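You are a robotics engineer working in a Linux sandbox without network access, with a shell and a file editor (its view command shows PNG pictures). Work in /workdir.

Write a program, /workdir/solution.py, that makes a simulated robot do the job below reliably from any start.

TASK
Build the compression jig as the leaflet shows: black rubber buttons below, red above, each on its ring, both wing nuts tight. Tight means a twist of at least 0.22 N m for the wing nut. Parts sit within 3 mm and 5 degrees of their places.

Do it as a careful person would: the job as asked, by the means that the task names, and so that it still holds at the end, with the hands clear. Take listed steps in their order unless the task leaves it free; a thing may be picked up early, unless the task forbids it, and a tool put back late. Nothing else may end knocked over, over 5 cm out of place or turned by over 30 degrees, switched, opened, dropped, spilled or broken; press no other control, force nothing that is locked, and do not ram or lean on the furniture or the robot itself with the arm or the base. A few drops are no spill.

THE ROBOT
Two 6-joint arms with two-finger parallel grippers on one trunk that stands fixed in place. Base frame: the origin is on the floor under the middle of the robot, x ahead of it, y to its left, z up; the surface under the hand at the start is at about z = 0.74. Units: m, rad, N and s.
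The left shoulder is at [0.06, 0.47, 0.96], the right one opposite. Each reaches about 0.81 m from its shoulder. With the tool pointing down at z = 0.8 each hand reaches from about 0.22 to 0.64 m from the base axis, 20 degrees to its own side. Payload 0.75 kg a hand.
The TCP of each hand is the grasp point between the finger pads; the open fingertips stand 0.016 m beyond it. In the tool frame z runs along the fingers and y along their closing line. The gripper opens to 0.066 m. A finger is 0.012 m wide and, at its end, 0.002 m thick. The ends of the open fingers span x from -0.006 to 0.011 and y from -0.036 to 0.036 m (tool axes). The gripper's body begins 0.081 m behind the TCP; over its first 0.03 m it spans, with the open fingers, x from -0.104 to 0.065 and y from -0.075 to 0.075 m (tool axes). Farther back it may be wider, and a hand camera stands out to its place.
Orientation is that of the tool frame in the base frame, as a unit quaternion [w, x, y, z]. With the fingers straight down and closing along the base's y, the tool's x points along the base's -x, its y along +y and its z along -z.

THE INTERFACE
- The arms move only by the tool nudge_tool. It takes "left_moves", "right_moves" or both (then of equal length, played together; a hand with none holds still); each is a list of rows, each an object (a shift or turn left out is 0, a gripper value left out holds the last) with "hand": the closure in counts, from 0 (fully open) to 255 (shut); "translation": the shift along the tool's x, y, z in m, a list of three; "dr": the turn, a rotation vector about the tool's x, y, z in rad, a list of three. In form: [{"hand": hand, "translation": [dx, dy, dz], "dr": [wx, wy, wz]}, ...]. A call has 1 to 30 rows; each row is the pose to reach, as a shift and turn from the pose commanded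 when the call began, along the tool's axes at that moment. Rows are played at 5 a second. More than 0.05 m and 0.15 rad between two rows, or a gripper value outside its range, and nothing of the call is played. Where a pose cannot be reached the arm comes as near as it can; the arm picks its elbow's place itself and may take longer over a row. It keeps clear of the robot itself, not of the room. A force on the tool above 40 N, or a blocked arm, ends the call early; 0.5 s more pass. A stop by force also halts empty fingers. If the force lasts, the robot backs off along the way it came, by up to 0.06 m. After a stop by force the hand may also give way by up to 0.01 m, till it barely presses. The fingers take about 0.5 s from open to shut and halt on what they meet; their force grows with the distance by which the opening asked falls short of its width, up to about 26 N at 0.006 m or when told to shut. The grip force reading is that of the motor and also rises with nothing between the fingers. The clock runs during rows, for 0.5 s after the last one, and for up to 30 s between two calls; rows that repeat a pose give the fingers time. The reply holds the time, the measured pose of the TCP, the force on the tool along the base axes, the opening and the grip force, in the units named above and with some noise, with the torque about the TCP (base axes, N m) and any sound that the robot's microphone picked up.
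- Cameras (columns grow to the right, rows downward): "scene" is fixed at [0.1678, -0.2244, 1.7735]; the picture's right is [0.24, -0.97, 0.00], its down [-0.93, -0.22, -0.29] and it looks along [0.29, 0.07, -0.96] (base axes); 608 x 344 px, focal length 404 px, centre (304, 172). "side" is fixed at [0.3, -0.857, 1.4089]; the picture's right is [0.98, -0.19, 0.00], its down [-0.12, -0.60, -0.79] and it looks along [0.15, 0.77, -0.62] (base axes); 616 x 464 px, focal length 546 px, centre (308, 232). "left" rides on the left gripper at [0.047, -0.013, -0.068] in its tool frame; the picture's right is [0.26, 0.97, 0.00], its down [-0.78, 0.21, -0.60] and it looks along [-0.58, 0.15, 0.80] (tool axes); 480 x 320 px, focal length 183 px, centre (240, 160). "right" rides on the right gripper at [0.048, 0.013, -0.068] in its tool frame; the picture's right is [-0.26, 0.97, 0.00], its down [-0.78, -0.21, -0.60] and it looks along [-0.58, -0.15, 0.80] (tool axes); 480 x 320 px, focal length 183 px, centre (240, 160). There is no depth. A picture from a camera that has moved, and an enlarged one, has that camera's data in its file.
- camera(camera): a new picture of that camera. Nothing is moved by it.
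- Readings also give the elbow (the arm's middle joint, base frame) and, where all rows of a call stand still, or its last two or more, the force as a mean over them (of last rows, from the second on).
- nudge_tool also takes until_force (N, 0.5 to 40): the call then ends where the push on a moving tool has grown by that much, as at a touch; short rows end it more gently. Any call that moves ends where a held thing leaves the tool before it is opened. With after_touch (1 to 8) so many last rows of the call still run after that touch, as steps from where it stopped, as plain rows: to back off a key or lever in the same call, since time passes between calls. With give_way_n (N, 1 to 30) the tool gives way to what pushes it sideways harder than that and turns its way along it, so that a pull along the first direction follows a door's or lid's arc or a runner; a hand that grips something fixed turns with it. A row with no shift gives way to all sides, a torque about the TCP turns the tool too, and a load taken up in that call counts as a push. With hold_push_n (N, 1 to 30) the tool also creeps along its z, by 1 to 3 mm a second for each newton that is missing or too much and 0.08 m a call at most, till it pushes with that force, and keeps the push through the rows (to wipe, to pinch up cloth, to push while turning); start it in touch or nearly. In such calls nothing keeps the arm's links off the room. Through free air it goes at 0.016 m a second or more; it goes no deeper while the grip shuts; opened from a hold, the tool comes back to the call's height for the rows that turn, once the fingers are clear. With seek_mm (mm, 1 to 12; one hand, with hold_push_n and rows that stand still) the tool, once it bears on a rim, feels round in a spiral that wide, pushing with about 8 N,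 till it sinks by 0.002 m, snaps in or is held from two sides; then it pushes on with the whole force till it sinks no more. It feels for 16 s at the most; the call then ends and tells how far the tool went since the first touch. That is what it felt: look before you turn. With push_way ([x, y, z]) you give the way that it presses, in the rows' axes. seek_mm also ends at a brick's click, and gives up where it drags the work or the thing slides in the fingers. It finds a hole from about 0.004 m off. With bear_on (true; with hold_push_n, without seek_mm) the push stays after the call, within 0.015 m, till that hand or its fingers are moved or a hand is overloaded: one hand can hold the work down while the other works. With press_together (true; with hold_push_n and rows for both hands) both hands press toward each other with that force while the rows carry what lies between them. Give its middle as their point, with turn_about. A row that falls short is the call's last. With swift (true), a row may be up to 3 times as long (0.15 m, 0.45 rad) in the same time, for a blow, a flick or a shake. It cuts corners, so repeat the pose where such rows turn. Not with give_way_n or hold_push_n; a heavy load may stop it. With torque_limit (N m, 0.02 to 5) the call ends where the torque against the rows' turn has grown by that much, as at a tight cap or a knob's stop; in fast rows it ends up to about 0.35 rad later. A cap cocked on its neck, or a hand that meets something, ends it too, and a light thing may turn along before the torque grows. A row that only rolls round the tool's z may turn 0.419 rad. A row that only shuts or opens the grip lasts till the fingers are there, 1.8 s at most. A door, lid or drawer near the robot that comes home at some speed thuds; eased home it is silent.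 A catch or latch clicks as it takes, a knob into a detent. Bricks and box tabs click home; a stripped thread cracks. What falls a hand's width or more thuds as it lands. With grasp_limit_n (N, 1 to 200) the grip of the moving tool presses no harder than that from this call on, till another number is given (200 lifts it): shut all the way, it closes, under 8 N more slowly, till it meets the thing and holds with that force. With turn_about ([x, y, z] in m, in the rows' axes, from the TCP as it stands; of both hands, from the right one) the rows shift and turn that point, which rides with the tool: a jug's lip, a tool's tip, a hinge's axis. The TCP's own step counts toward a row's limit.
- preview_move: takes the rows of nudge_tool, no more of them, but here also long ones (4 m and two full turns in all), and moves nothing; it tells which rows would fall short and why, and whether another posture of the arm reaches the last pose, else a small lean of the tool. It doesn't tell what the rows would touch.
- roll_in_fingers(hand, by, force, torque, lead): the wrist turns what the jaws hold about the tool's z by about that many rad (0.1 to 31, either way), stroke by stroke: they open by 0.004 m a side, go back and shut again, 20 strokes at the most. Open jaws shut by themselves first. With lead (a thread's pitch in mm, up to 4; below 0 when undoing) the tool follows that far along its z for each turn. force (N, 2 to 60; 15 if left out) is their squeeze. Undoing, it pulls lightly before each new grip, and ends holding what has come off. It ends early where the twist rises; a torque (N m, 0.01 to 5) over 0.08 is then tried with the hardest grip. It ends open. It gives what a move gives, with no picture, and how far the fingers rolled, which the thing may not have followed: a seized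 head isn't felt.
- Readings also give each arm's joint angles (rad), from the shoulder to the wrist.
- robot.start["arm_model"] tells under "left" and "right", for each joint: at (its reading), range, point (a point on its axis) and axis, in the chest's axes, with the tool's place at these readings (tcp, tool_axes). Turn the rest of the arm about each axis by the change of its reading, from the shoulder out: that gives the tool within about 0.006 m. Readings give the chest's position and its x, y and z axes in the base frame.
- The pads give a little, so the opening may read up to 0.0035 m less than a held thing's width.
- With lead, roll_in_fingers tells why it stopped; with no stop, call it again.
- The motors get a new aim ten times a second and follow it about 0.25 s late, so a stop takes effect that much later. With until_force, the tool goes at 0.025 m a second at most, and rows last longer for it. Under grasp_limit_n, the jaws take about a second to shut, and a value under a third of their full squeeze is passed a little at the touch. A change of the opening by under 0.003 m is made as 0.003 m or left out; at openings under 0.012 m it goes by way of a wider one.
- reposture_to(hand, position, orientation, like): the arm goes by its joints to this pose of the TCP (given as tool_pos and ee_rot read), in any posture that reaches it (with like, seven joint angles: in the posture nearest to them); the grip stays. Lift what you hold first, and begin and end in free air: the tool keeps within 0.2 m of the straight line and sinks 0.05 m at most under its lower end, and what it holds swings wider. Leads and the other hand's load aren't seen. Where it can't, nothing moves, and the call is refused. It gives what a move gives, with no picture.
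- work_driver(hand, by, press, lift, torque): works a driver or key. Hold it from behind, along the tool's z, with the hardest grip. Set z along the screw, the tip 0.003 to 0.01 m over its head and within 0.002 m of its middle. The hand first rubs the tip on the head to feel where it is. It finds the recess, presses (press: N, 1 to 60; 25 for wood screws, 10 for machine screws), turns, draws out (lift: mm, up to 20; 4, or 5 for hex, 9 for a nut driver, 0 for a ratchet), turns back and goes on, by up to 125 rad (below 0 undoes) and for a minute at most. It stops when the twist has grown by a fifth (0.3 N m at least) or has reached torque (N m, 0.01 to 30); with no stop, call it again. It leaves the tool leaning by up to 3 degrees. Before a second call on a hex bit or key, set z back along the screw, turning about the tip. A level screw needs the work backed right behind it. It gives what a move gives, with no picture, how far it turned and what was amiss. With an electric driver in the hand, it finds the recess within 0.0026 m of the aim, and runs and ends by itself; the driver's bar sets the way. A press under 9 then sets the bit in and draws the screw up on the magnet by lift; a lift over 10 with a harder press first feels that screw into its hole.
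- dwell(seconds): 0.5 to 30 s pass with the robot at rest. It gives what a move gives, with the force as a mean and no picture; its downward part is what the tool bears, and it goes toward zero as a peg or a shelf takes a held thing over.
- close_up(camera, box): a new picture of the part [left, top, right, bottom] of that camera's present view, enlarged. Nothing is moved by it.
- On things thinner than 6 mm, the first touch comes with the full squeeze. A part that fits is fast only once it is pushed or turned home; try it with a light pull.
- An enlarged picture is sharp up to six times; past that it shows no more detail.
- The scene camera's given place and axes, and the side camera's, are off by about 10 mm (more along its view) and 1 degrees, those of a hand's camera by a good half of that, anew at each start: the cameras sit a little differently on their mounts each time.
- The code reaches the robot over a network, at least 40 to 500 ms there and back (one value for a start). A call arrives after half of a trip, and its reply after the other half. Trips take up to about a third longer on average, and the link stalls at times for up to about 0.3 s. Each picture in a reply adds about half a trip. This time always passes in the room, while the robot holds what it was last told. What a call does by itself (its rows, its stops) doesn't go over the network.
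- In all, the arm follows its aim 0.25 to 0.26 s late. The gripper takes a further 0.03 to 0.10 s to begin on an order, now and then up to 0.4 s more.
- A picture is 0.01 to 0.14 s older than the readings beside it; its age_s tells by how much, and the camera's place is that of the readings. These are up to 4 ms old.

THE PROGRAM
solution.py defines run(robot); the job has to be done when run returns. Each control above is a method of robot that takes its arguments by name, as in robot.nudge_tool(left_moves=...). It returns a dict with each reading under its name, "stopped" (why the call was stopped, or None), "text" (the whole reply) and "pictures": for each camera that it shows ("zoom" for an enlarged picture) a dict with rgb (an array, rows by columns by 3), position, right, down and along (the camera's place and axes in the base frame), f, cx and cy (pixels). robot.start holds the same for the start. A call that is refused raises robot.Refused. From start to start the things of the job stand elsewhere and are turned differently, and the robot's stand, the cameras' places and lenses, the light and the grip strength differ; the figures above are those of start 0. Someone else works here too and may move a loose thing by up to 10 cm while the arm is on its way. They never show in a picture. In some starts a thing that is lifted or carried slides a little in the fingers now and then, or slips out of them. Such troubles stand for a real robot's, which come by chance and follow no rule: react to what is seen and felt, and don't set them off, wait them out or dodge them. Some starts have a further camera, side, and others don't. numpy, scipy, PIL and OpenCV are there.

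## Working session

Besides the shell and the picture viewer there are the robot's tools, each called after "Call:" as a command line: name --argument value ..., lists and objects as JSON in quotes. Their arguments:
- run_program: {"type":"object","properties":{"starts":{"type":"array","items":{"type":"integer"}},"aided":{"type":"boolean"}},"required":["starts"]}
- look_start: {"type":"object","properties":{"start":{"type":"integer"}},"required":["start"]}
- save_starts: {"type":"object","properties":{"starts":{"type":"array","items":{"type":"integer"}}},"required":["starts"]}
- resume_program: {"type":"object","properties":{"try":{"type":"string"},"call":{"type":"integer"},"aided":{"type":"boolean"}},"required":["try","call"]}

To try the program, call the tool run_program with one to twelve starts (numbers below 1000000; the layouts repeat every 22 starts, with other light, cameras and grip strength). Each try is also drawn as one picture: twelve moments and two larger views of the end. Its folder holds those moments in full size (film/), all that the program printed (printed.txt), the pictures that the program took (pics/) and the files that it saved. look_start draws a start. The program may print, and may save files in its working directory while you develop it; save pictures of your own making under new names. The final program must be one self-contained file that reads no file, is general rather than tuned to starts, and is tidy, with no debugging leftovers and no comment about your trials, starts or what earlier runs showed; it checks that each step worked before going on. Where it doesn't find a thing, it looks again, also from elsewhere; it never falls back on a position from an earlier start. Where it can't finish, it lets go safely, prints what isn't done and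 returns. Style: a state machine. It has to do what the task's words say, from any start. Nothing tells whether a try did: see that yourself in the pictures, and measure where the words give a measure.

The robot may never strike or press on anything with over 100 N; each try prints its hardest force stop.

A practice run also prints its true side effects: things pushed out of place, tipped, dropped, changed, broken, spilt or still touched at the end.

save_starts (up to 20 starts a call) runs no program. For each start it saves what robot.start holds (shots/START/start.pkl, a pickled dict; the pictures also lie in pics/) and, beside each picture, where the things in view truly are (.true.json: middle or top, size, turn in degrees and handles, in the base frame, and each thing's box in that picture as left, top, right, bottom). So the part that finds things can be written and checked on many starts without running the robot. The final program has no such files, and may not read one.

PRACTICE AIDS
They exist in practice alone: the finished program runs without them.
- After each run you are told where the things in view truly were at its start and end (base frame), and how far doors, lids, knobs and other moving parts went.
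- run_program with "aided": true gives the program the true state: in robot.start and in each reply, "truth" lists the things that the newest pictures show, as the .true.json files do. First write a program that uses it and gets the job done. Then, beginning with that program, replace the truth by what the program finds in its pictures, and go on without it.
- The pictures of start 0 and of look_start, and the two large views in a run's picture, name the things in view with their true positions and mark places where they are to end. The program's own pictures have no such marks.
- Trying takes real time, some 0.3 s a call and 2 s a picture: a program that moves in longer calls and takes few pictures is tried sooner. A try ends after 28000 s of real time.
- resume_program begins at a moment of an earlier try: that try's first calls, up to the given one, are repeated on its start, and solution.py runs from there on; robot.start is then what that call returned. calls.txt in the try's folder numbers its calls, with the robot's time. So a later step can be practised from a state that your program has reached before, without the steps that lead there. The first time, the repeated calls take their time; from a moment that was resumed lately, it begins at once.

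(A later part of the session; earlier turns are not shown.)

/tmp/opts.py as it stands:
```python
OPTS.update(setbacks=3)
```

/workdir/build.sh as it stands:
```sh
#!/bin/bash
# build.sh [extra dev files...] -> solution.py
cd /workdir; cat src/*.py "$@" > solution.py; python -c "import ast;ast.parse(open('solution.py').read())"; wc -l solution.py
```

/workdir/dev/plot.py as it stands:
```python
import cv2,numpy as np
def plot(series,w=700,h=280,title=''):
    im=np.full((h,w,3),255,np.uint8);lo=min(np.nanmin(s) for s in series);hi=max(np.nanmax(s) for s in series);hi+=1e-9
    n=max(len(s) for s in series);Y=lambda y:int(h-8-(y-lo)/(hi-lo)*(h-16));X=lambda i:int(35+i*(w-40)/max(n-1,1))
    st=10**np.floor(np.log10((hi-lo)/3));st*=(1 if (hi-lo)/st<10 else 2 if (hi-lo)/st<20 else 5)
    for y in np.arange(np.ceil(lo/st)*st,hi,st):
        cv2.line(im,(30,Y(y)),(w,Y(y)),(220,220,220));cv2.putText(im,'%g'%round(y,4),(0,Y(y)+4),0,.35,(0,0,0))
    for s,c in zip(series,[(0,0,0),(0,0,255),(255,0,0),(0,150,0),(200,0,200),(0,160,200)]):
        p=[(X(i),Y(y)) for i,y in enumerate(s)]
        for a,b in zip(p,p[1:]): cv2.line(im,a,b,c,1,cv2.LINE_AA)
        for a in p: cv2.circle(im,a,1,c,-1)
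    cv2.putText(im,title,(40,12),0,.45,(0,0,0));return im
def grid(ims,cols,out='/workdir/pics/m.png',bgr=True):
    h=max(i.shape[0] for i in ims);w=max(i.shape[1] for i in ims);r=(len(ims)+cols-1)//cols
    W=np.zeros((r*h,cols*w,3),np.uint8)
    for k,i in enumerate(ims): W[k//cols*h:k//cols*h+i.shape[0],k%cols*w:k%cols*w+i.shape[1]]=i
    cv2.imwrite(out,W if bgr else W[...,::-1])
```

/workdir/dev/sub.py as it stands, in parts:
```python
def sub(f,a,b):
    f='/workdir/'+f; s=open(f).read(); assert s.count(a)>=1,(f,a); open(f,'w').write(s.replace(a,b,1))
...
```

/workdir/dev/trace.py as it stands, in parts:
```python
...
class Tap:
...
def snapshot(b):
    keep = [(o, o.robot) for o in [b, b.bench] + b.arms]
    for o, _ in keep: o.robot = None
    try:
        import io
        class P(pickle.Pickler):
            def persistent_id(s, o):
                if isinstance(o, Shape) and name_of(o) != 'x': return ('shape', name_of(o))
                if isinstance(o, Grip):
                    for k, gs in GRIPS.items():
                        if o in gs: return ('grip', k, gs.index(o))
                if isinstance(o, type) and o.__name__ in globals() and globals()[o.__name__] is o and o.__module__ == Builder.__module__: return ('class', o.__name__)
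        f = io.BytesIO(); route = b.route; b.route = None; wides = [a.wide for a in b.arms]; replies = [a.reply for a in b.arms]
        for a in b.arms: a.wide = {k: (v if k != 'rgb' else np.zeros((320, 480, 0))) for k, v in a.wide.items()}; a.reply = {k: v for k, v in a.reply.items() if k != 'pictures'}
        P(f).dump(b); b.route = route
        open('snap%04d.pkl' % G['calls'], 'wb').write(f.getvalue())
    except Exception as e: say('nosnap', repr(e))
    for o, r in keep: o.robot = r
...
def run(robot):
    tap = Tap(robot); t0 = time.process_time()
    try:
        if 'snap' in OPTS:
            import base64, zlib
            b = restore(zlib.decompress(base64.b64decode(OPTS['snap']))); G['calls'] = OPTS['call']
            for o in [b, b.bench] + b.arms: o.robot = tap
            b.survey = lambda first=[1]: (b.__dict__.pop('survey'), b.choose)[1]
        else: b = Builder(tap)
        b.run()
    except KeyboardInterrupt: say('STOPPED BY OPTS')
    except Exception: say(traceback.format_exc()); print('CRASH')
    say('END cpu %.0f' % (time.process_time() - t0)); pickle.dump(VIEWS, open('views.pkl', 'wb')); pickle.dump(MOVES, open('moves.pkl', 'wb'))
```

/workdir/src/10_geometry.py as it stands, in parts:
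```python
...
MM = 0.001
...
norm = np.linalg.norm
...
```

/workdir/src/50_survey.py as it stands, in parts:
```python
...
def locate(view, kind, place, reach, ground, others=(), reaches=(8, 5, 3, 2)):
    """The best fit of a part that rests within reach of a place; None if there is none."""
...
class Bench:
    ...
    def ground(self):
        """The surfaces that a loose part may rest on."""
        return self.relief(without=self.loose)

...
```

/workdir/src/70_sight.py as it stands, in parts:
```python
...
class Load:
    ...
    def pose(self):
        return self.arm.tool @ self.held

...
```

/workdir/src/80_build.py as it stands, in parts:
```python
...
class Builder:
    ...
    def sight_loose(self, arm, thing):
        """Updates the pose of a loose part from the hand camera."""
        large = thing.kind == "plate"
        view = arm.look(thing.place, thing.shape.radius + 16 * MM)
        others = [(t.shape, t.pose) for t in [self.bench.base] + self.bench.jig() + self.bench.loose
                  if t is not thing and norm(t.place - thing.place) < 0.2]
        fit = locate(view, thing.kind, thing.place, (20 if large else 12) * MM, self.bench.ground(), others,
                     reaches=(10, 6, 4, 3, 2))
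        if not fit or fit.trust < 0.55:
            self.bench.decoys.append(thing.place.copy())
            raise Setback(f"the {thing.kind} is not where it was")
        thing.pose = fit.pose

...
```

```bash
cd /workdir; cat src/60_plan.py; cat dev/mock.py dev/mk.sh dev/lib.py dev/sub.py
```

```text
# ---------------------------------------------------------------- planning how to hold and move a part

LEAN_STEP = 5 * DEG
LEANS = np.arange(-9, 8) * LEAN_STEP
REGRASP_COST = 3.0


def finger_points(opening):
    """Points on the lower parts of both fingers, in the tool's frame."""
    return np.array([(x, side * (opening / MM / 2 + y), 15.05 - back)
                     for back in (0, 3, 7, 12, 18, 26, 36, 48, 62)
                     for x in np.linspace(-1.6 - 0.363 * back, 8.4 + 0.191 * back, 3)
                     for y in (0.44 + 0.1 * back, 2 + 0.462 * back) for side in (1, -1)]) * MM


def body_points(side):
    """Points on the gripper's body, its camera and the wrist, in the tool's frame."""
    across = np.linspace(-75, 75, 11)
    body = [(x, y, -81) for x in np.linspace(-104, 65, 12) for y in across]
    rear = [(x, y, z) for x, z in ((-118, -111), (-118, -140), (65, -111)) for y in across]
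    lens = NOMINAL_MOUNT[side][:3, 3] + np.array([4.5, 0, -6]) * MM
    camera = lens + 12 * MM * np.vstack([UP, unit(headings(60)[..., 0] + UP), headings(90)[..., 0]])
    return np.vstack([np.array(body + rear) * MM, camera, circle(-0.2 * UP, 0.045, 1)[::2, :3]])


class Grip:
    """A way to hold a kind of part (lengths in mm, angles in degrees).

    The fingers close along the part's direction `closing`, or across its axis if that is None, and always level.
    Their tips go `sink` below the part's point `at`, or up to `give` less where something is in the way.
    They must not point along `shun`, where they would reach across the rest of the part.
    The part may be let go up to `tip` degrees off a pose of rest, and then drops into it.
    """

    def __init__(self, width, force, sink, give, tip, closing=None, reference=2, at=(0, 0, 0), shun=(0, 0, 0), slant=8,
                 play=4.5, gap=0.8, middle=3.4, corner=4.5, two_faced=True, seats=True, cost=0.0):
        self.width, self.opening = width * MM, min(width + 2 * play, 62) * MM
        self.sink, self.give, self.gap, self.at = sink * MM, give * MM, gap * MM, np.array(at) * MM
        self.force, self.tip, self.slant, self.shun = force, tip * DEG, slant * DEG, np.array(shun, float)
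        self.closing, self.reference, self.middle, self.corner = closing, reference, middle * MM, corner * MM
        self.period, self.seats, self.cost = PI if two_faced else 2 * PI, seats, cost
        self.fingers, self.press = finger_points(self.opening), 5 * MM * (gap < 0)

    def angle(self, held):
        """How far the part is pitched in the fingers; held is its pose in the tool's frame."""
        return wrap(np.arctan2(held[..., 0, self.reference], -held[..., 2, self.reference]), self.period)

    def settled(self, held):
        """The pose in the tool's frame to which the shutting fingers bring a part."""
        if self.closing is None:
            now, then = held[:3, 2], unit(held[:3, 2] * [1, 0, 1])
        else:
            now = unit(held[:3, :3] @ self.closing)
            then = np.array([0, np.sign(now[1]), 0])
        turned = rot_exp(np.cross(now, then)) @ held[:3, :3]
        return pose(carry(held, self.at) * [1, 0, 1] - turned @ self.at, turned)

    def candidates(self, poses, leans):
        """Tool poses for a part at each of these poses, and the number of the pose that each is for."""
        if self.closing is None:
            axes = poses[:, :3, 2]
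            downhill = np.where(lean_of(poses) > self.slant / 2, np.arctan2(axes[:, 1], axes[:, 0]), 0)
            yaws = downhill[:, None] + np.arange(24) * 15 * DEG
            fitting = abs(spin(2, yaws)[..., 1] @ axes[:, :, None])[..., 0] < np.sin(self.slant)
        else:
            axes = poses[:, :3, :3] @ self.closing
            yaws = np.arctan2(axes[:, 1], axes[:, 0])[:, None] + [PI / 2, -PI / 2]
            fitting = np.repeat(abs(axes[:, 2:]) < np.sin(self.slant), 2, axis=1)
        which = np.repeat(np.nonzero(fitting)[0], len(leans))
        leans, yaws = (grid.ravel() for grid in np.meshgrid(leans, yaws[fitting]))
        R = spin(2, yaws) @ spin(1, leans) @ DOWN
        along = self.middle - self.corner * np.clip(np.sin(leans) / 0.45, -1, 1)
        contact = np.stack([along, 0 * along, 0 * along + FINGERTIP[2]], -1)
        corner_drop = 5 * MM * abs(np.sin(leans)) + (along - FINGERTIP[0]) * np.sin(leans)
        places = carry(poses[which], self.at[None])[:, 0] - (R @ contact[..., None])[..., 0]
        allowed = (poses[which, :3, :3] @ self.shun * R[..., 2]).sum(1) < 0.2
        return pose(places + UP * (corner_drop - self.sink)[:, None], R)[allowed], which[allowed]

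    def rate(self, arm, tools, relief, lift):
        """The cost of each tool pose, infinite if it is out of reach or blocked, and the poses raised clear."""
        cost, tools = np.full(len(tools), np.inf), tools.copy()
        q, high = arm.chain.inverse(tools), arm.chain.inverse(shifted(tools, UP * lift))
        good = arm.reaches(q, 0.08) & arm.reaches(high, 0.04) & (abs(q[:, 5] - high[:, 5]) < 1)
        q, fingers = q[good], carry(tools[good], self.fingers)
        rise = np.maximum(self.gap - relief.clearance(fingers), 0)
        crowded = np.clip(self.gap - rise - relief.clearance(fingers, coarse=True), 0, 5 * MM)
        room = rise + relief.clearance(carry(tools[good], body_points(arm.side)), coarse=True)
        bend = np.minimum(q[:, 2], high[good, 2]) - ELBOW_BEND
        cost[good] = np.where(
            (rise <= self.give) & (room > 4 * MM),
            self.cost + (lean_of(tools[good]) / (30 * DEG)) ** 2 + rise / min(self.give, 3 * MM) * (self.sink > 0) + crowded / (8 * MM)
            + np.maximum(1.5 - room / (12 * MM), 0) + 2.5 * np.maximum(0.55 - bend, 0)
            + 0.3 * q[:, 3] ** 2 + 0.04 * q[:, 5] ** 2 + 2 * np.maximum(abs(q[:, 5]) - 2.5, 0)
            + 15 * np.maximum(q[:, 1] - JOINT_HIGH[1] + 0.12, 0), np.inf)
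        tools[good, 2, 3] += rise
        return cost, tools


BUTTON_GRIP = Grip(29, 14, sink=5.3, give=4.3, tip=50)
WING_GRIP = dict(force=10, sink=7, give=6, tip=20, reference=1, slant=23, play=4, corner=2.5, seats=False, cost=1.0)
GRIPS = {
    "black": [BUTTON_GRIP], "red": [BUTTON_GRIP],
    "spacer": [Grip(22, 18, sink=3.8, give=4.5, tip=50, play=4)],
    "washer": [Grip(23, 18, sink=2.2, give=1.8, tip=15, play=4)],
    "plate": [Grip(50, 200, sink=6.5, give=4, tip=0, closing=(0, 1, 0), two_faced=False)],
    "nut": [Grip(16, 15, sink=2, give=1.5, tip=10, closing=(0, 1, 0), at=(0, 0, -5), middle=1.5, play=6,
                 two_faced=False),
            Grip(40, 6, sink=8.5, give=5, tip=20, closing=(1, 0, 0), at=(0, 0, 2), slant=22, gap=-0.5,
                 two_faced=False, seats=False),
            *[Grip(14.5, closing=(0, 0, 1), at=(15 * s, 0, 1.2), shun=(s, 0, 0), **WING_GRIP) for s in (1, -1)],
            *[Grip(10.5, closing=(0.82, 0, -0.57 * s), at=(14.5 * s, 0, 2.3), shun=(0.57 * s, 0, 0.82), **WING_GRIP)
              for s in (1, -1)]]}
TABLE_SIZE = 2, max(map(len, GRIPS.values())), round(2 * PI / LEAN_STEP)
STUD_GRIP = Grip(8, 200, sink=0, give=45, tip=0, play=9, gap=9, corner=0)


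class Holds:
    """All the workable ways for the arms to hold a part at some poses; arrays with one entry for each way."""

    def __init__(self, arms, kind, poses, relief, lift=45 * MM, seating=False):
        columns = []
        for number, grip in enumerate(GRIPS[kind]):
            if seating and not grip.seats:
                continue
            tools, which = grip.candidates(poses, np.zeros(1) if seating and kind == "nut" else LEANS)
            angles = grip.angle(np.swapaxes(tools[:, :3, :3], 1, 2) @ poses[which, :3, :3])
            for index, arm in enumerate(arms):
                cost, raised = grip.rate(arm, tools, relief, lift)
                rows = (cost, raised, which, angles, np.full(len(cost), index), np.full(len(cost), number))
                columns.append([row[np.isfinite(cost)] for row in rows])
        self.cost, self.tools, self.which, self.angle, self.arm, self.grip = map(np.concatenate, zip(*columns))
        self.key = self.arm, self.grip, np.round(self.angle / LEAN_STEP).astype(int)

    def table(self, extra=0.0):
        """The least cost for each arm, grip and pitch in the fingers."""
        least = np.full(TABLE_SIZE, np.inf)
        np.minimum.at(least, self.key, self.cost + extra)
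        return least


def tipping_cost(angle, grip):
    return np.where(abs(angle) < grip.tip + 0.6 * LEAN_STEP, (angle / (25 * DEG)) ** 2, np.inf)


class Route:
    """How to get one kind of part to a goal: at once, or by way of rests on the board where it is gripped anew.

    With no goal, any rest will do.
    """

    def __init__(self, arms, bench, kind, goal, chance, keep_out=(), ignore=()):
        self.arms, self.bench, self.kind, self.goal, self.chance = arms, bench, kind, goal, chance
        self.grips, relief = GRIPS[kind], bench.relief(without=ignore if len(ignore) == 1 else ())
        self.poses = self.rest_poses(Relief(bench.furniture() + [bench.base] + bench.loose + list(keep_out)))
        self.rests = Holds(arms, kind, self.poses, relief)
        self.to_go = np.full(TABLE_SIZE, np.inf)
        self.value = 2.0 * (lean_of(self.poses) > 1)
        if goal is None:
            self.to_go = self.by_rest()
            return
        goals = goal[None] @ pose(R=headings(15, 180) if kind == "nut" else np.eye(3)[None])
        lift = 45 * MM if kind in BUTTONS else BASE_TOP + (STUD_TOP + 25) * MM - goal[2, 3]
        self.ends = Holds(arms, kind, goals, relief, lift, seating=True)
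        self.to_go = self.ends.table()
        for _ in range(3):
            self.value = np.full(len(self.poses), np.inf)
            np.minimum.at(self.value, self.rests.which, self.rests.cost + self.to_go[self.rests.key])
            self.to_go = np.minimum(self.to_go, self.by_rest())

    def rest_poses(self, relief):
        """Poses of rest on free spots all over the board."""
        room = cv2.distanceTransform((abs(relief.fine - BOARD_TOP) < MM).astype(np.uint8), cv2.DIST_L2, 5) * MM
        free = np.argwhere(room[::4, ::4] > min(SHAPES[self.kind].radius + 14 * MM, 70 * MM)) * 4
        spots = list(free[self.chance.integers(len(free), size=1)]) if len(free) else []
        apart = np.full(len(free), np.inf)
        while 0 < len(spots) < 30:
            apart = np.minimum(apart, norm(free - spots[-1], axis=1))
            spots.append(free[apart.argmax()])
        turns = {"nut": [*headings(30, 180), *headings(30) @ LYING], "plate": headings(30, 180)}
        poses = np.array([laid(self.kind, R, spot * MM + Relief.CORNER, BOARD_TOP)
                          for spot in spots for R in turns.get(self.kind, [np.eye(3)])]).reshape(-1, 4, 4)
        if self.kind == "plate":
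            rim = BOARD_RIM.outline(UP, 40 * MM)[:, [1, 0, 2]] * [0.09, 0.03, 0] / [*BOARD_HALF[::-1], 1]
            poses = poses[(abs(relief.under(carry(poses, rim), coarse=True) - BOARD_TOP) < MM).all(1)]
        return poses

    def by_rest(self):
        """The cost to go for a part in the hand that is first put down."""
        table = self.rests.table(REGRASP_COST + self.value[self.rests.which])
        for number, grip in enumerate(self.grips):
            table[:, number] = np.min([np.roll(table[:, number], k, -1) + tipping_cost(k * LEAN_STEP, grip)
                                       for k in range(-10, 11)], axis=0)
        return table

    def turning_cost(self, holds):
        """Prefers holds that leave each hand turned much as it is."""
        now = np.array([arm.tool for arm in self.arms])[holds.arm]
        return 0.04 * norm(now[:, :3, :3] - holds.tools[:, :3, :3], axis=(1, 2))

    def pick(self, thing, failed=(), ready=None):
        """The cost, arm, grip and tool pose of the best way to pick a thing up.

        Ways that failed are avoided, and those near the pose of an arm that stands ready are preferred.
        """
        holds = Holds(self.arms, self.kind, thing.pose[None], self.bench.relief(without=[thing]))
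        cost = holds.cost + self.to_go[holds.key] + self.turning_cost(holds)
        if ready:
            near = norm(holds.tools[:, :3, :3] - ready.tool[:3, :3], axis=(1, 2)) < 0.5
            cost -= 0.7 * near * (holds.arm == self.arms.index(ready))
        for tool in failed:
            cost += 1.5 * (norm(holds.tools - tool, axis=(1, 2)) < 0.5) * (norm(thing.place - tool[:3, 3]) < 0.04)
        if not np.isfinite(cost).any():
            return np.inf, None, None, None
        best = cost.argmin()
        return cost[best], self.arms[holds.arm[best]], self.grips[holds.grip[best]], holds.tools[best]

    def put(self, arm, grip, held):
        """The tool pose in which to let go of a held part, and its pose of rest, or None if that is the goal."""
        choices = []
        for holds in [self.rests] + ([] if self.goal is None else [self.ends]):
            off = wrap(holds.angle - grip.angle(held), grip.period)
            if holds is self.rests:
                cost = holds.cost + REGRASP_COST + self.value[holds.which].clip(None, 50) + tipping_cost(off, grip)
            else:
                cost = holds.cost + np.where(abs(off) < 9 * DEG, (off / (4 * DEG)) ** 2, np.inf)
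            cost[(holds.arm != self.arms.index(arm)) | (holds.grip != self.grips.index(grip))] = np.inf
            if np.isfinite(cost).any():
                best = (cost + self.turning_cost(holds)).argmin()
                rest = self.poses[holds.which[best]] if holds is self.rests else None
                choices.append((cost[best], len(choices), holds.tools[best], rest))
        if not choices:
            raise Setback(f"there is nowhere to put the {self.kind} as it is held")
        return min(choices)[2:]


# ---------------------------------------------------------------- planning where to slide the base

def state_of(base):
    return np.array([base[0, 3], base[1, 3], yaw_of(base)])


def base_at(states):
    return pose(np.concatenate([states[..., :2], np.full_like(states[..., :1], BASE_TOP)], -1), spin(2, states[..., 2]))


def direction(angle):
    return np.stack([np.cos(angle), np.sin(angle)], -1)


def dragged(states, ends, shifts, trail):
    """States (x, y, yaw) of the base after one stud (end 1 or -1) is drawn straight; it follows like a trailer."""
    ahead = states[..., 2] + PI * (ends < 0)
    hitch = states[..., :2] + STUD_X * MM * direction(ahead) + shifts
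    off = wrap(ahead - np.arctan2(shifts[..., 1], shifts[..., 0]))
    turn = 2 * np.arctan(np.tan(off / 2) * np.exp(-norm(shifts, axis=-1) / trail)) - off
    return np.concatenate([hitch - STUD_X * MM * direction(ahead + turn), (states[..., 2] + turn)[..., None]], -1)


class Site:
    """Judges places for the base by the arms' reach, and plans drags that bring it to a good one."""

    TRAILS = (0.15, 0.11, 0.22)

    def __init__(self, arms, bench):
        self.bench, self.start = bench, state_of(bench.base.pose)
        self.shoulders = np.array([arm.chain.shoulder[:2] for arm in arms])
        self.nut_shoulder, self.plate_shoulder = self.nearest("peg"), self.nearest("risers")
        self.fixed = np.array([(*carry(t.pose, [x * MM, 0, 0])[:2], radius * MM) for t in bench.fixtures
                               for x, radius in {"risers": [(x, 29) for x in range(-66, 67, 22)],
                                                 "peg": [(0, 13)]}.get(t.kind, ())]).reshape(-1, 3)
        self.movable = [thing for thing in bench.loose if thing.kind not in STANDS]
        self.discs = np.array([(*t.place[:2], t.shape.radius) for t in self.movable]).reshape(-1, 3)

    def nearest(self, kind):
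        places = [t.place[:2] for t in self.bench.fixtures if t.kind == kind] or [self.start[:2]]
        return self.shoulders[norm(self.shoulders - np.mean(places, 0), axis=1).argmin()]

    def overhang(self, states):
        local = carry(inv(self.bench.board.pose), base_at(states)[..., :3, 3])
        return (abs(local[..., :2]) - BOARD_HALF).max(-1)

    def shortfall(self, states):
        """By how much (m) the base is too far for turning the nuts or lowering the plates, or too near an edge."""
        axis = direction(states[..., 2])
        studs = [states[..., :2] + axis * x * MM for x in STUDS]
        wrists = [states[..., :2] + axis * lean for lean in (-0.05, 0.05)]
        return np.max([*[norm(stud - self.nut_shoulder, axis=-1) - 0.578 for stud in studs],
                       *[BEAM_FRONT + 0.075 - stud[..., 0] for stud in studs],
                       np.minimum(*[norm(wrist - self.plate_shoulder, axis=-1) for wrist in wrists]) - 0.585,
                       self.overhang(states) + 0.03], axis=0)

    @staticmethod
    def gaps(states, discs):
        """Distances from the base's slab to discs (x, y, radius)."""
        offsets, axis = discs[:, :2] - states[..., None, :2], direction(states[..., None, 2])
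        along, across = (offsets * axis).sum(-1), offsets[..., 0] * axis[..., 1] - offsets[..., 1] * axis[..., 0]
        return np.hypot(np.maximum(abs(along) - 0.095, 0), np.maximum(abs(across) - 0.035, 0)) - discs[:, 2]

    def sweep(self, ends, shifts, trail):
        """States along plans of drags: plan, drag, moment."""
        states, moments = np.tile(self.start, (len(ends), 1)), []
        for k in range(ends.shape[1]):
            moments.append(dragged(states[:, None], ends[:, k, None],
                                   shifts[:, k, None] * np.linspace(0, 1, 7)[:, None], trail))
            states = moments[-1][:, -1]
        return np.stack(moments, 1)

    def cost(self, ends, shifts):
        swept = np.stack([self.sweep(ends, shifts, trail) for trail in self.TRAILS], 3)
        wanted = np.minimum(self.gaps(self.start, self.fixed) - 2 * MM, 12 * MM)
        scrape = np.maximum(wanted - self.gaps(swept, self.fixed).min((1, 2, 3)), 0).sum(-1)
        in_the_way = (self.gaps(swept, self.discs).min((1, 2, 3)) < 8 * MM).sum(-1)
        edge = np.maximum(self.overhang(swept).max((1, 2, 3)) - max(self.overhang(self.start) + 3 * MM, -0.025), 0)
        states = swept[:, :, [0, -1], 0]
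        ahead = direction(states[..., 2]) * ends[..., None, None]
        hitches = states[..., :2] + ahead * STUD_X * MM
        reach = norm(hitches[..., None, :] - self.shoulders, axis=-1).max(2).min(-1)
        pushing = np.maximum(-(ahead[:, :, 0] * unit(shifts)).sum(-1) - 0.2, 0)
        return (150 * np.maximum(self.shortfall(states[:, -1, -1]) + 10 * MM, 0) + 600 * (scrape + edge)
                + 1.2 * in_the_way + (1 + 4 * norm(shifts, axis=-1) + 6 * pushing
                                      + 8 * np.maximum(reach - 0.58, 0) + 100 * np.maximum(reach - 0.66, 0)).sum(1))

    def plans(self, chance):
        """Plans of one to three drags, the best first: ends, shifts and the states that the base goes through."""
        found = []
        for count in (1, 2, 3):
            ends, shifts = chance.choice([-1, 1], (900, count)), chance.normal(0, 0.08, (900, count, 2))
            for scatter in (0.04, 0.025, 0.015, 0.01, 0.005, 0.003):
                best = np.repeat(self.cost(ends, shifts).argsort()[:25], 16)
                noise = chance.normal(0, scatter, (len(best), count, 2))
                noise[::16] = 0
                ends, shifts = ends[best], shifts[best] + noise
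            cost = self.cost(ends, shifts)
            found += [(cost[k], ends[k], shifts[k]) for k in cost.argsort()[:40:10]]
        return [(ends, shifts, np.vstack([self.sweep(ends[None], shifts[None], t).reshape(-1, 3) for t in self.TRAILS]))
                for _, ends, shifts in sorted(found, key=lambda plan: plan[0])]

    def in_the_way(self, states):
        return [t for t, gap in zip(self.movable, self.gaps(states, self.discs).min(0)) if gap < 8 * MM]

    def stud_hold(self, arms, end, shift):
        """The arm and tool pose with which a stud can be gripped and drawn all the way, or None."""
        first = base_at(self.start) @ pose([end * STUD_X * MM, 0, 0])
        tools, totals = STUD_GRIP.candidates(first[None], LEANS)[0], []
        reliefs = []
        for share in (0, 0.5, 1):
            base = Thing("base", base_at(dragged(self.start, end, share * shift, self.TRAILS[0])))
            stack = [Thing(seat.kind, base.pose @ seat.pose) for seat in self.bench.built]
            reliefs.append((share, Relief(self.bench.furniture() + self.bench.loose + [base] + stack)))
        for arm in arms:
            raised = STUD_GRIP.rate(arm, tools, reliefs[0][1], 75 * MM)[1]
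            cost = sum(STUD_GRIP.rate(arm, shifted(raised, np.r_[share * shift, 0]), relief, 75 * MM)[0]
                       for share, relief in reliefs)
            rolls = [arm.chain.inverse(shifted(raised, np.r_[share * shift, 0]))[:, 5] for share in (0, 1)]
            cost += 1.5 * abs(raised[:, :2, 0] @ unit(shift)) + np.where(abs(rolls[0] - rolls[1]) < 2, 0, np.inf)
            totals.append((cost.min(), len(totals), arm, raised[cost.argmin()]))
        return min(totals)[2:] if np.isfinite(min(totals)[0]) else None
"""Runs the state machine from a snapshot on an ideal robot with blind, trusting vision: finds Python errors and planning dead ends."""
exec(open('/workdir/dev/lib.py').read())
import time,traceback
class Mock:
    class Refused(Exception): pass
    def __init__(s,b): s.b=b; s.t=0; s.q={a.side:a.read.copy() for a in b.arms}; s.cmd={a.side:a.chain.forward(a.read) for a in b.arms}; s.w={'left':.066,'right':.066}; s.turned=0; s.calls=0
    def reply(s,stopped=None):
        r=dict(stopped=stopped,time=s.t,text=''); s.calls+=1
        for a in s.b.arms:
            h=a.side; q=s.q[h]; T=a.chain.forward(q); x,y,z,w=Rotation.from_matrix(T[:3,:3]).as_quat()
            r.update({h+'_tool_pos':T[:3,3],h+'_ee_rot':[w,x,y,z],h+'_joint angles':np.insert(q,2,0),h+'_grip_width':s.w[h],h+'_wrist_torque':[0,0,.45*bool(stopped)],h+'_wrist_force':[0,0,0]})
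        return r
    def nudge_tool(s,left_moves=None,right_moves=None,**k):
        h='left' if left_moves else 'right'; rows=left_moves or right_moves; c=Chain(h); assert len(rows)<=30; prev=np.eye(4); lim=3 if k.get('swift') else 1
        for r in rows:
            S=pose(r['translation'],rot_exp(r['dr'])); d=difference(S,prev); assert norm(d[:3])<=.05*lim and norm(d[3:])<=.15*lim,d; prev=S
        s.cmd[h]=s.cmd[h]@S; s.q[h]=c.inverse(s.cmd[h]); s.t+=.2*len(rows)+.8
        w=.066*(1-rows[-1]['hand']/255); s.w[h]=w if w>.001 else s.width
        if 'torque_limit' in k and s.seat.corners[:,2].min()<.0462: return s.reply('the torque grew')
        if 'torque_limit' in k: s.seat.pose[2,3]-=.0005
        return s.reply()
    def reposture_to(s,hand,position,orientation,like):
        w,x,y,z=orientation; s.cmd[hand]=pose(position,Rotation.from_quat([x,y,z,w]).as_matrix()); s.q[hand]=Chain(hand).inverse(s.cmd[hand]); return s.reply()
    def close_up(s,camera,box): return dict(pictures=dict(zoom=PIC))
    def camera(s,camera): return dict(pictures={camera:PIC})
    def dwell(s,seconds): return s.reply()
PIC=dict(rgb=np.zeros((320,480,3),np.uint8),f=183.,cx=240,cy=160)
def _fit(s,sights,start,*a,**k): s.pose,s.support,s.count,s.information=start,1.,99,np.eye(6)*1e7
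Fit.__init__=_fit; View.search=lambda *a,**k:[]; Slack.learn=lambda *a:None; Slack.lag=lambda *a:np.zeros(6)
Builder.sight_loose=lambda *a:None; Bench.survey=lambda *a:None
log=[]
def hook(name,f):
    g=getattr(Builder,name)
    def h(b,*a,**k): f(b,*a,**k); return g(b,*a,**k)
    h.__name__=name; setattr(Builder,name,h)
hook('take',lambda b,arm,grip,tool,t,*a:(setattr(b.robot,'width',grip.width-.001),log.append('%s:%s%d%+d'%(t.kind[:2],arm.side[0].upper(),GRIPS[t.kind].index(grip),round(np.arcsin(tool[2,0])/DEG)))))
hook('drag',lambda b:(setattr(b.robot,'width',.008),log.append('DRAG')))
hook('screw',lambda b:(setattr(b.robot,'width',.0152),setattr(b.robot,'seat',b.slack_nuts()[0]),log.append('SCREW')))
hook('set_down',lambda b:log.append('~'))
def _rec(b):
    if b.setbacks>3: raise KeyboardInterrupt
hook('recover',_rec)
for spec in sys.argv[1:]:
    log.clear(); t0=time.time()
    if spec.isdigit():
        b=Builder.__new__(Builder); old=load_snap(runs('*')[-1],9999); b.__dict__.update(old.__dict__); b.bench=pickle.load(open(f'/workdir/dev/bench{spec}.pkl','rb')); b.bench.seats=leaflet_seats(); b.load=None; b.parked=set()
        for t in b.bench.loose+[b.bench.base]: t.shape=SHAPES[t.kind]
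        for a in b.arms: a.offsets=np.zeros(6); a.read=a.chain.inverse(pose([.3,-.3*a.chain.sign,.95],DOWN))
    else: run,call=spec.split(':'); b=load_snap(run,int(call))
    fresh=Builder.__new__(Builder); m=Mock(b); m.start=m.reply(); Builder.__init__(fresh,m)
    for a,o in zip(fresh.arms,b.arms): a.offsets=o.offsets; a.aim_known=True
    fresh.bench=b.bench; fresh.calibrated=True; m.b=fresh
    try: fresh.run()
    except KeyboardInterrupt: print('GAVE UP')
    print(spec,'%.0fs cpu, %.0fs sim, %d calls'%(time.time()-t0,m.t,m.calls),' '.join(log),flush=True)
#!/bin/bash
# mk.sh "setbacks=2,built=5" [run_dir call]
cd /workdir; echo "OPTS.update($1)" > /tmp/opts.py
if [ -n "$2" ]; then python - "$2" "$3" >> /tmp/opts.py <<'P'
import sys,base64,zlib
print("OPTS.update(call=%d,snap=%r)"%(int(sys.argv[2]),base64.b64encode(zlib.compress(open('runs/%s/snap%04d.pkl'%(sys.argv[1],int(sys.argv[2])),'rb').read())).decode()))
P
fi
./build.sh dev/trace.py /tmp/opts.py; python -m pyflakes solution.py 2>/dev/null | head
import glob,sys,pickle
sys.path.insert(0,'/workdir/dev')
for _f in sorted(glob.glob('/workdir/src/*.py')): exec(compile(open(_f).read(),_f,'exec'))
from plot import plot,grid
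np.set_printoptions(precision=2,suppress=True,linewidth=170)
def mkview(v): return View(dict(rgb=v[0],f=v[2],cx=v[3][0]+.5,cy=v[3][1]+.5),v[1])
def draw(v,items,s=1.5,others=(),text=None,crop=None):
    im=cv2.resize(v.rgb,None,fx=s,fy=s,interpolation=cv2.INTER_CUBIC).copy()
    for (shape,T),c in zip(items,[(255,0,0),(0,200,0),(0,0,255),(255,0,255)]*9):
        for u in v.outline(shape,T,others,gap=4)[1]: cv2.circle(im,tuple(int(x) for x in (u+.5)*s),1,c,-1)
    if text: cv2.putText(im,text,(4,14),0,.5,(255,0,255),1)
    return im
import json,os
from PIL import Image
class Rec: pass
def load_views(run, pick=lambda name: True):
    out=[]; pics=[(f,json.load(open(f))) for f in sorted(glob.glob(f'/workdir/runs/{run}/pics/*_zoom.json'),key=lambda f:int(os.path.basename(f).split('_')[0]))]; k=0
    for call,name,cam,f,centre,Ts,truth,others,tool,width,base in pickle.load(open(f'/workdir/runs/{run}/views.pkl','rb')):
        j=k
        while j<len(pics) and not(abs(pics[j][1]['f']-f)<.06 and abs(pics[j][1]['cx']-.5-centre[0])<.06 and abs(pics[j][1]['cy']-.5-centre[1])<.06): j+=1
        if j==len(pics): continue
        k=j+1
        if not pick(name) or not Ts: continue
        r=Rec(); r.call,r.name,r.T,r.truth,r.tool,r.width,r.base,r.run=call,name,Ts[0],truth,tool,width,base,run; r.kind=name.split('_')[1]
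        r.others=[(SHAPES[n],T) for n,T in others]
        r.view=View(dict(rgb=np.array(Image.open(pics[j][0][:-4]+'png').convert('RGB')),f=f,cx=centre[0]+.5,cy=centre[1]+.5),cam,[(finger_shapes(width)[1],tool)])
        out.append(r)
    return out
def runs(pat): return sorted(os.path.basename(d) for d in glob.glob('/workdir/runs/'+pat) if os.path.exists(d+'/views.pkl'))
def load_snap(run,call):
    import io
    fs=[f for f in sorted(glob.glob(f'/workdir/runs/{run}/snap*.pkl')) if int(f[-8:-4])<=call]
    class U(pickle.Unpickler):
        def persistent_load(s,p): return SHAPES[p[1]] if p[0]=='shape' else GRIPS[p[1]][p[2]] if p[0]=='grip' else globals()[p[1]]
    return U(open(fs[-1],'rb')).load()
KIND=dict(brass='spacer',thick='washer',red='red',black='black',wing='nut',pressure='plate',compression='base')
def true_of(r,kind,p):
    c=[t for t in r.truth if KIND.get(t['name'].split()[0])==kind]
    return min(c,key=lambda t:norm(p-t['centre'])) if c else None
def sub(f,a,b):
    f='/workdir/'+f; s=open(f).read(); assert s.count(a)>=1,(f,a); open(f,'w').write(s.replace(a,b,1))
def between(f,a,b,new):
    f='/workdir/'+f; s=open(f).read(); i=s.index(a); j=s.index(b,i); open(f,'w').write(s[:i]+new+s[j:])
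```

```bash
cd /workdir; python - <<'E'
import sys; sys.path.insert(0,'dev')
from sub import *
sub('dev/trace.py',"np.zeros((320, 480, 0))","np.broadcast_to(np.uint8(0), (320, 480, 0))")
sub('dev/trace.py',"P(f).dump(b); b.route = route","P(f).dump(b); b.route = route\n        for a, w, r in zip(b.arms, wides, replies): a.wide, a.reply = w, r")
sub('dev/trace.py',"            b.survey = lambda","            for a in b.arms: a.wide['rgb'] = np.zeros((320, 480, 3), np.uint8)\n            b.survey = lambda")
sub('src/80_build.py','''        fit = locate(view, thing.kind, thing.place, (20 if large else 12) * MM, self.bench.ground(), others,
                     reaches=(10, 6, 4, 3, 2))
''','''        ground, reaches = self.bench.ground(), (10, 6, 4, 3, 2)
        fit = locate(view, thing.kind, thing.place, (20 if large else 12) * MM, ground, others, reaches)
        if fit and norm(fit.pose[:3, 3] - thing.place) > 3 * MM:
            again = locate(view, thing.kind, fit.pose[:3, 3], 6 * MM, ground, others, reaches)
            fit = again if again and again.trust > fit.trust else fit
''')
E
time python dev/mock.py 020_start5:9999 0 1 2>&1 | tail -20
```

```text
the jig is built and both wing nuts are tight
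020_start5:9999 9s cpu, 960s sim, 415 calls sp:L0+0 sp:R0-15 bl:R0+0 bl:R0+0 bl:R0-35 pl:L0+10 sp:L0+0 sp:L0-20 re:R0+0 re:R0+0 re:R0+20 pl:L0+25 wa:R0+0 wa:R0+0 nu:R1+0 ~ nu:R1+35 ~ nu:L0+0 nu:R1+0 ~ nu:R1+35 ~ nu:R0+0 SCREW SCREW
the jig is built and both wing nuts are tight
0 12s cpu, 987s sim, 423 calls re:R0+0 ~ DRAG DRAG DRAG sp:L0+0 sp:R0-10 bl:R0+0 bl:R0+0 bl:R0-15 pl:L0-10 sp:L0+0 sp:L0-20 re:R0+0 re:R0+0 re:R0+35 ~ re:R0+0 pl:L0+25 wa:R0+0 wa:R0+0 nu:R1-40 ~ nu:R0+0 nu:R1-40 ~ nu:R0+0 SCREW SCREW
the jig is built and both wing nuts are tight
1 10s cpu, 952s sim, 405 calls bl:R0+0 ~ DRAG sp:R0-30 sp:L0+0 bl:R0+0 bl:R0+0 bl:R0+25 pl:L0-10 sp:L0-35 sp:L0-35 re:R0+0 re:R0+0 re:R0+0 pl:L0-30 wa:R0+0 wa:R0+0 nu:R1-35 ~ nu:R0+0 nu:R5-30 ~ nu:R1-35 ~ nu:R0+0 SCREW SCREW
real	0m31.708s
user	0m30.526s
sys	0m1.312s
```

```bash
cd /workdir; dev/mk.sh "setbacks=3"
```

```text
2210 solution.py
```

Call:
run_program --starts '[5,0,1,4]' --aided true

```text
start 5: the program ran to its end; ended at 1386 s after 750 calls; force stops 0; side effects: none; picture: runs/021_start5/film.png
truly, at the start (base frame, m): compression jig base middle [0.453, -0.033, 0.79], turned 1.0 degrees; brass spacer middle [0.343, 0.097, 0.757], turned -71.0 degrees; brass spacer middle [0.432, 0.251, 0.757], turned -111.0 degrees; black rubber button middle [0.479, -0.179, 0.758], turned -113.0 degrees; black rubber button middle [0.624, -0.068, 0.758], turned -144.0 degrees; black rubber button middle [0.356, -0.243, 0.758], turned -164.0 degrees; pressure plate middle [0.515, 0.14, 0.766], turned -90.0 degrees; brass spacer middle [0.436, 0.108, 0.757], turned -23.0 degrees; brass spacer middle [0.391, 0.243, 0.757], turned 17.0 degrees; red rubber button middle [0.382, -0.17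, 0.758], turned -105.0 degrees; red rubber button middle [0.548, -0.449, 0.753], turned -72.0 degrees; red rubber button middle [0.368, -0.376, 0.758], turned 100.0 degrees; pressure plate middle [0.6, 0.14, 0.766], turned -90.0 degrees; thick washer middle [0.58, -0.25, 0.762], turned -90.0 degrees; thick washer middle [0.58, -0.31, 0.762], turned -90.0 degrees; wing nut middle [0.515, -0.114, 0.76], turned 82.0 degrees
truly, at the end (base frame, m): compression jig base middle [0.377, -0.053, 0.79], turned 3.0 degrees; brass spacer middle [0.447, -0.051, 0.769], turned -71.0 degrees; brass spacer middle [0.307, -0.056, 0.769], turned -127.0 degrees; black rubber button middle [0.377, -0.053, 0.77], turned -114.0 degrees; black rubber button middle [0.413, -0.052, 0.77], turned -173.0 degrees; black rubber button middle [0.341, -0.055, 0.77], turned 122.0 degrees; pressure plate middle [0.377, -0.053, 0.78], turned 3.0 degrees; brass spacer middle [0.307, -0.056, 0.789], turned -27.0 degrees; brass spacer middle [0.448, -0.05, 0.789], turned 6.0 degrees; red rubber button middle [0.377, -0.053, 0.79], turned -104.0 degrees; red rubber button middle [0.411, -0.052, 0.79], turned 42.0 degrees; red rubber button middle [0.34, -0.054, 0.79], turned 130.0 degrees; pressure plate middle [0.377, -0.053, 0.801], turned 3.0 degrees; thick washer middle [0.447, -0.049, 0.807], turned -99.0 degrees; thick washer middle [0.308, -0.057, 0.807], turned -54.0 degrees; wing nut middle [0.307, -0.057, 0.827], turned 19.0 degrees
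setback in fetch: the right arm was stopped: stopped in row 5 (right hand): the held thing left the tool; the commanded pose is now the measured one
setback in fetch: the right arm was stopped: stopped in row 5 (right hand): the held thing left the tool; the commanded pose is now the measured one
setback in fetch: the nut is not where it was
setback in fetch: the nut is not where it was

start 0: the program ran to its end; ended at 1104 s after 734 calls; force stops 0; side effects: none; picture: runs/021_start0/film.png
truly, at the start (base frame, m): compression jig base middle [0.527, -0.017, 0.79], turned 8.0 degrees; brass spacer middle [0.393, 0.028, 0.757], turned -55.0 degrees; brass spacer middle [0.378, 0.099, 0.757], turned 107.0 degrees; black rubber button middle [0.375, -0.142, 0.758], turned 116.0 degrees; black rubber button middle [0.471, -0.302, 0.758], turned 59.0 degrees; black rubber button middle [0.655, -0.447, 0.754], turned 48.0 degrees; pressure plate middle [0.515, 0.14, 0.766], turned -90.0 degrees; brass spacer middle [0.378, 0.174, 0.757], turned -151.0 degrees; brass spacer middle [0.448, 0.183, 0.757], turned -54.0 degrees; red rubber button middle [0.396, -0.089, 0.758], turned 52.0 degrees; red rubber button middle [0.548, -0.435, 0.758], turned -60.0 degrees; red rubber button middle [0.498, -0.456, 0.754], turned -180.0 degrees; pressure plate middle [0.6, 0.14, 0.766], turned -90.0 degrees; thick washer middle [0.58, -0.25, 0.762], turned -90.0 degrees; thick washer middle [0.58, -0.31, 0.762], turned -90.0 degrees; wing nut middle [0.633, -0.271, 0.76], turned -115.0 degrees
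truly, at the end (base frame, m): compression jig base middle [0.371, -0.04, 0.79], turned 9.0 degrees; brass spacer middle [0.302, -0.052, 0.769], turned -38.0 degrees; brass spacer middle [0.441, -0.029, 0.789], turned 111.0 degrees; black rubber button middle [0.371, -0.04, 0.77], turned 101.0 degrees; black rubber button middle [0.336, -0.046, 0.77], turned 119.0 degrees; black rubber button middle [0.407, -0.034, 0.77], turned 177.0 degrees; pressure plate middle [0.371, -0.04, 0.78], turned 9.0 degrees; brass spacer middle [0.303, -0.052, 0.789], turned -166.0 degrees; brass spacer middle [0.441, -0.029, 0.769], turned -68.0 degrees; red rubber button middle [0.334, -0.046, 0.791], turned 84.0 degrees; red rubber button middle [0.371, -0.04, 0.791], turned -60.0 degrees; red rubber button middle [0.407, -0.035, 0.791], turned -72.0 degrees; pressure plate middle [0.372, -0.041, 0.801], turned 9.0 degrees; thick washer middle [0.44, -0.029, 0.807], turned -173.0 degrees; thick washer middle [0.302, -0.052, 0.807], turned -37.0 degrees; wing nut middle [0.632, -0.268, 0.76], turned -125.0 degrees
setback in seat: the plate does not go onto the stud
setback in fetch: the right arm was stopped: stopped in row 5 (right hand): the held thing left the tool; the commanded pose is now the measured one
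setback in fetch: the nut is not where it was
setback in fetch: the nut is not where it was

start 1: the program ran to its end; ended at 945 s after 587 calls; force stops 0; side effects: none; picture: runs/021_start1/film.png
truly, at the start (base frame, m): compression jig base middle [0.515, -0.09, 0.79], turned -90.0 degrees; brass spacer middle [0.601, 0.024, 0.757], turned 104.0 degrees; brass spacer middle [0.429, 0.096, 0.757], turned -104.0 degrees; black rubber button middle [0.445, -0.137, 0.758], turned 55.0 degrees; black rubber button middle [0.365, -0.215, 0.758], turned -131.0 degrees; black rubber button middle [0.428, -0.447, 0.754], turned -48.0 degrees; pressure plate middle [0.515, 0.14, 0.766], turned -90.0 degrees; brass spacer middle [0.412, 0.159, 0.757], turned -52.0 degrees; brass spacer middle [0.398, 0.225, 0.757], turned 171.0 degrees; red rubber button middle [0.477, -0.234, 0.758], turned 25.0 degrees; red rubber button middle [0.345, -0.353, 0.758], turned 97.0 degrees; red rubber button middle [0.625, -0.383, 0.758], turned -93.0 degrees; pressure plate middle [0.6, 0.14, 0.766], turned -90.0 degrees; thick washer middle [0.58, -0.25, 0.762], turned -90.0 degrees; thick washer middle [0.58, -0.31, 0.762], turned -90.0 degrees; wing nut middle [0.624, -0.23, 0.76], turned -80.0 degrees
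truly, at the end (base frame, m): compression jig base middle [0.415, -0.053, 0.79], turned -54.0 degrees; brass spacer middle [0.374, 0.003, 0.789], turned 97.0 degrees; brass spacer middle [0.456, -0.11, 0.769], turned -37.0 degrees; black rubber button middle [0.415, -0.054, 0.77], turned 144.0 degrees; black rubber button middle [0.437, -0.084, 0.77], turned -177.0 degrees; black rubber button middle [0.394, -0.025, 0.77], turned 138.0 degrees; pressure plate middle [0.414, -0.053, 0.78], turned -54.0 degrees; brass spacer middle [0.374, 0.004, 0.769], turned -53.0 degrees; brass spacer middle [0.456, -0.109, 0.789], turned -84.0 degrees; red rubber button middle [0.392, -0.024, 0.791], turned 9.0 degrees; red rubber button middle [0.435, -0.082, 0.791], turned 82.0 degrees; red rubber button middle [0.416, -0.052, 0.791], turned -90.0 degrees; pressure plate middle [0.6, 0.14, 0.766], turned -90.0 degrees; thick washer middle [0.58, -0.25, 0.762], turned -90.0 degrees; thick washer middle [0.58, -0.31, 0.762], turned -90.0 degrees; wing nut middle [0.623, -0.227, 0.76], turned -80.0 degrees
setback in seat: the right arm cannot reach its goal
setback in inspect: the red is not to be seen on its seat
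setback in fetch: no way is found to pick up the red
setback in fetch: no way is found to pick up the red

start 4: the program ran to its end; ended at 1061 s after 722 calls; force stops 0; side effects: jig plate0 is still touched; picture: runs/021_start4/film.png
truly, at the start (base frame, m): compression jig base middle [0.558, -0.015, 0.79], turned -174.0 degrees; brass spacer middle [0.364, 0.124, 0.757], turned -93.0 degrees; brass spacer middle [0.397, 0.24, 0.757], turned -95.0 degrees; black rubber button middle [0.429, 0.035, 0.758], turned -85.0 degrees; black rubber button middle [0.475, -0.339, 0.758], turned 12.0 degrees; black rubber button middle [0.634, -0.196, 0.758], turned -130.0 degrees; pressure plate middle [0.515, 0.24, 0.766], turned -90.0 degrees; brass spacer middle [0.45, 0.211, 0.757], turned 71.0 degrees; brass spacer middle [0.451, 0.346, 0.757], turned -24.0 degrees; red rubber button middle [0.392, -0.125, 0.758], turned 24.0 degrees; red rubber button middle [0.359, -0.066, 0.758], turned -179.0 degrees; red rubber button middle [0.552, -0.302, 0.758], turned -90.0 degrees; pressure plate middle [0.6, 0.24, 0.766], turned -90.0 degrees; thick washer middle [0.58, -0.15, 0.762], turned -90.0 degrees; thick washer middle [0.58, -0.21, 0.762], turned -90.0 degrees; wing nut middle [0.534, -0.172, 0.76], turned -44.0 degrees
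truly, at the end (base frame, m): compression jig base middle [0.373, -0.04, 0.79], turned 174.0 degrees; brass spacer middle [0.442, -0.048, 0.789], turned -94.0 degrees; brass spacer middle [0.303, -0.032, 0.789], turned -96.0 degrees; black rubber button middle [0.336, -0.035, 0.77], turned -70.0 degrees; black rubber button middle [0.373, -0.04, 0.77], turned 43.0 degrees; black rubber button middle [0.408, -0.044, 0.77], turned -130.0 degrees; pressure plate middle [0.376, -0.033, 0.834], turned -13.0 degrees; brass spacer middle [0.442, -0.048, 0.769], turned 70.0 degrees; brass spacer middle [0.303, -0.033, 0.769], turned -67.0 degrees; red rubber button middle [0.337, -0.036, 0.791], turned 24.0 degrees; red rubber button middle [0.41, -0.043, 0.791], turned -178.0 degrees; red rubber button middle [0.373, -0.039, 0.791], turned -90.0 degrees; pressure plate middle [0.373, -0.04, 0.78], turned -6.0 degrees; thick washer middle [0.58, -0.15, 0.762], turned -90.0 degrees; thick washer middle [0.58, -0.21, 0.762], turned -90.0 degrees; wing nut middle [0.536, -0.174, 0.76], turned -43.0 degrees
setback in seat: the right arm cannot reach its goal
setback in seat: the black does not lie still in the fingers
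setback in seat: the plate does not go onto the stud
setback in seat: the plate does not go onto the stud
```

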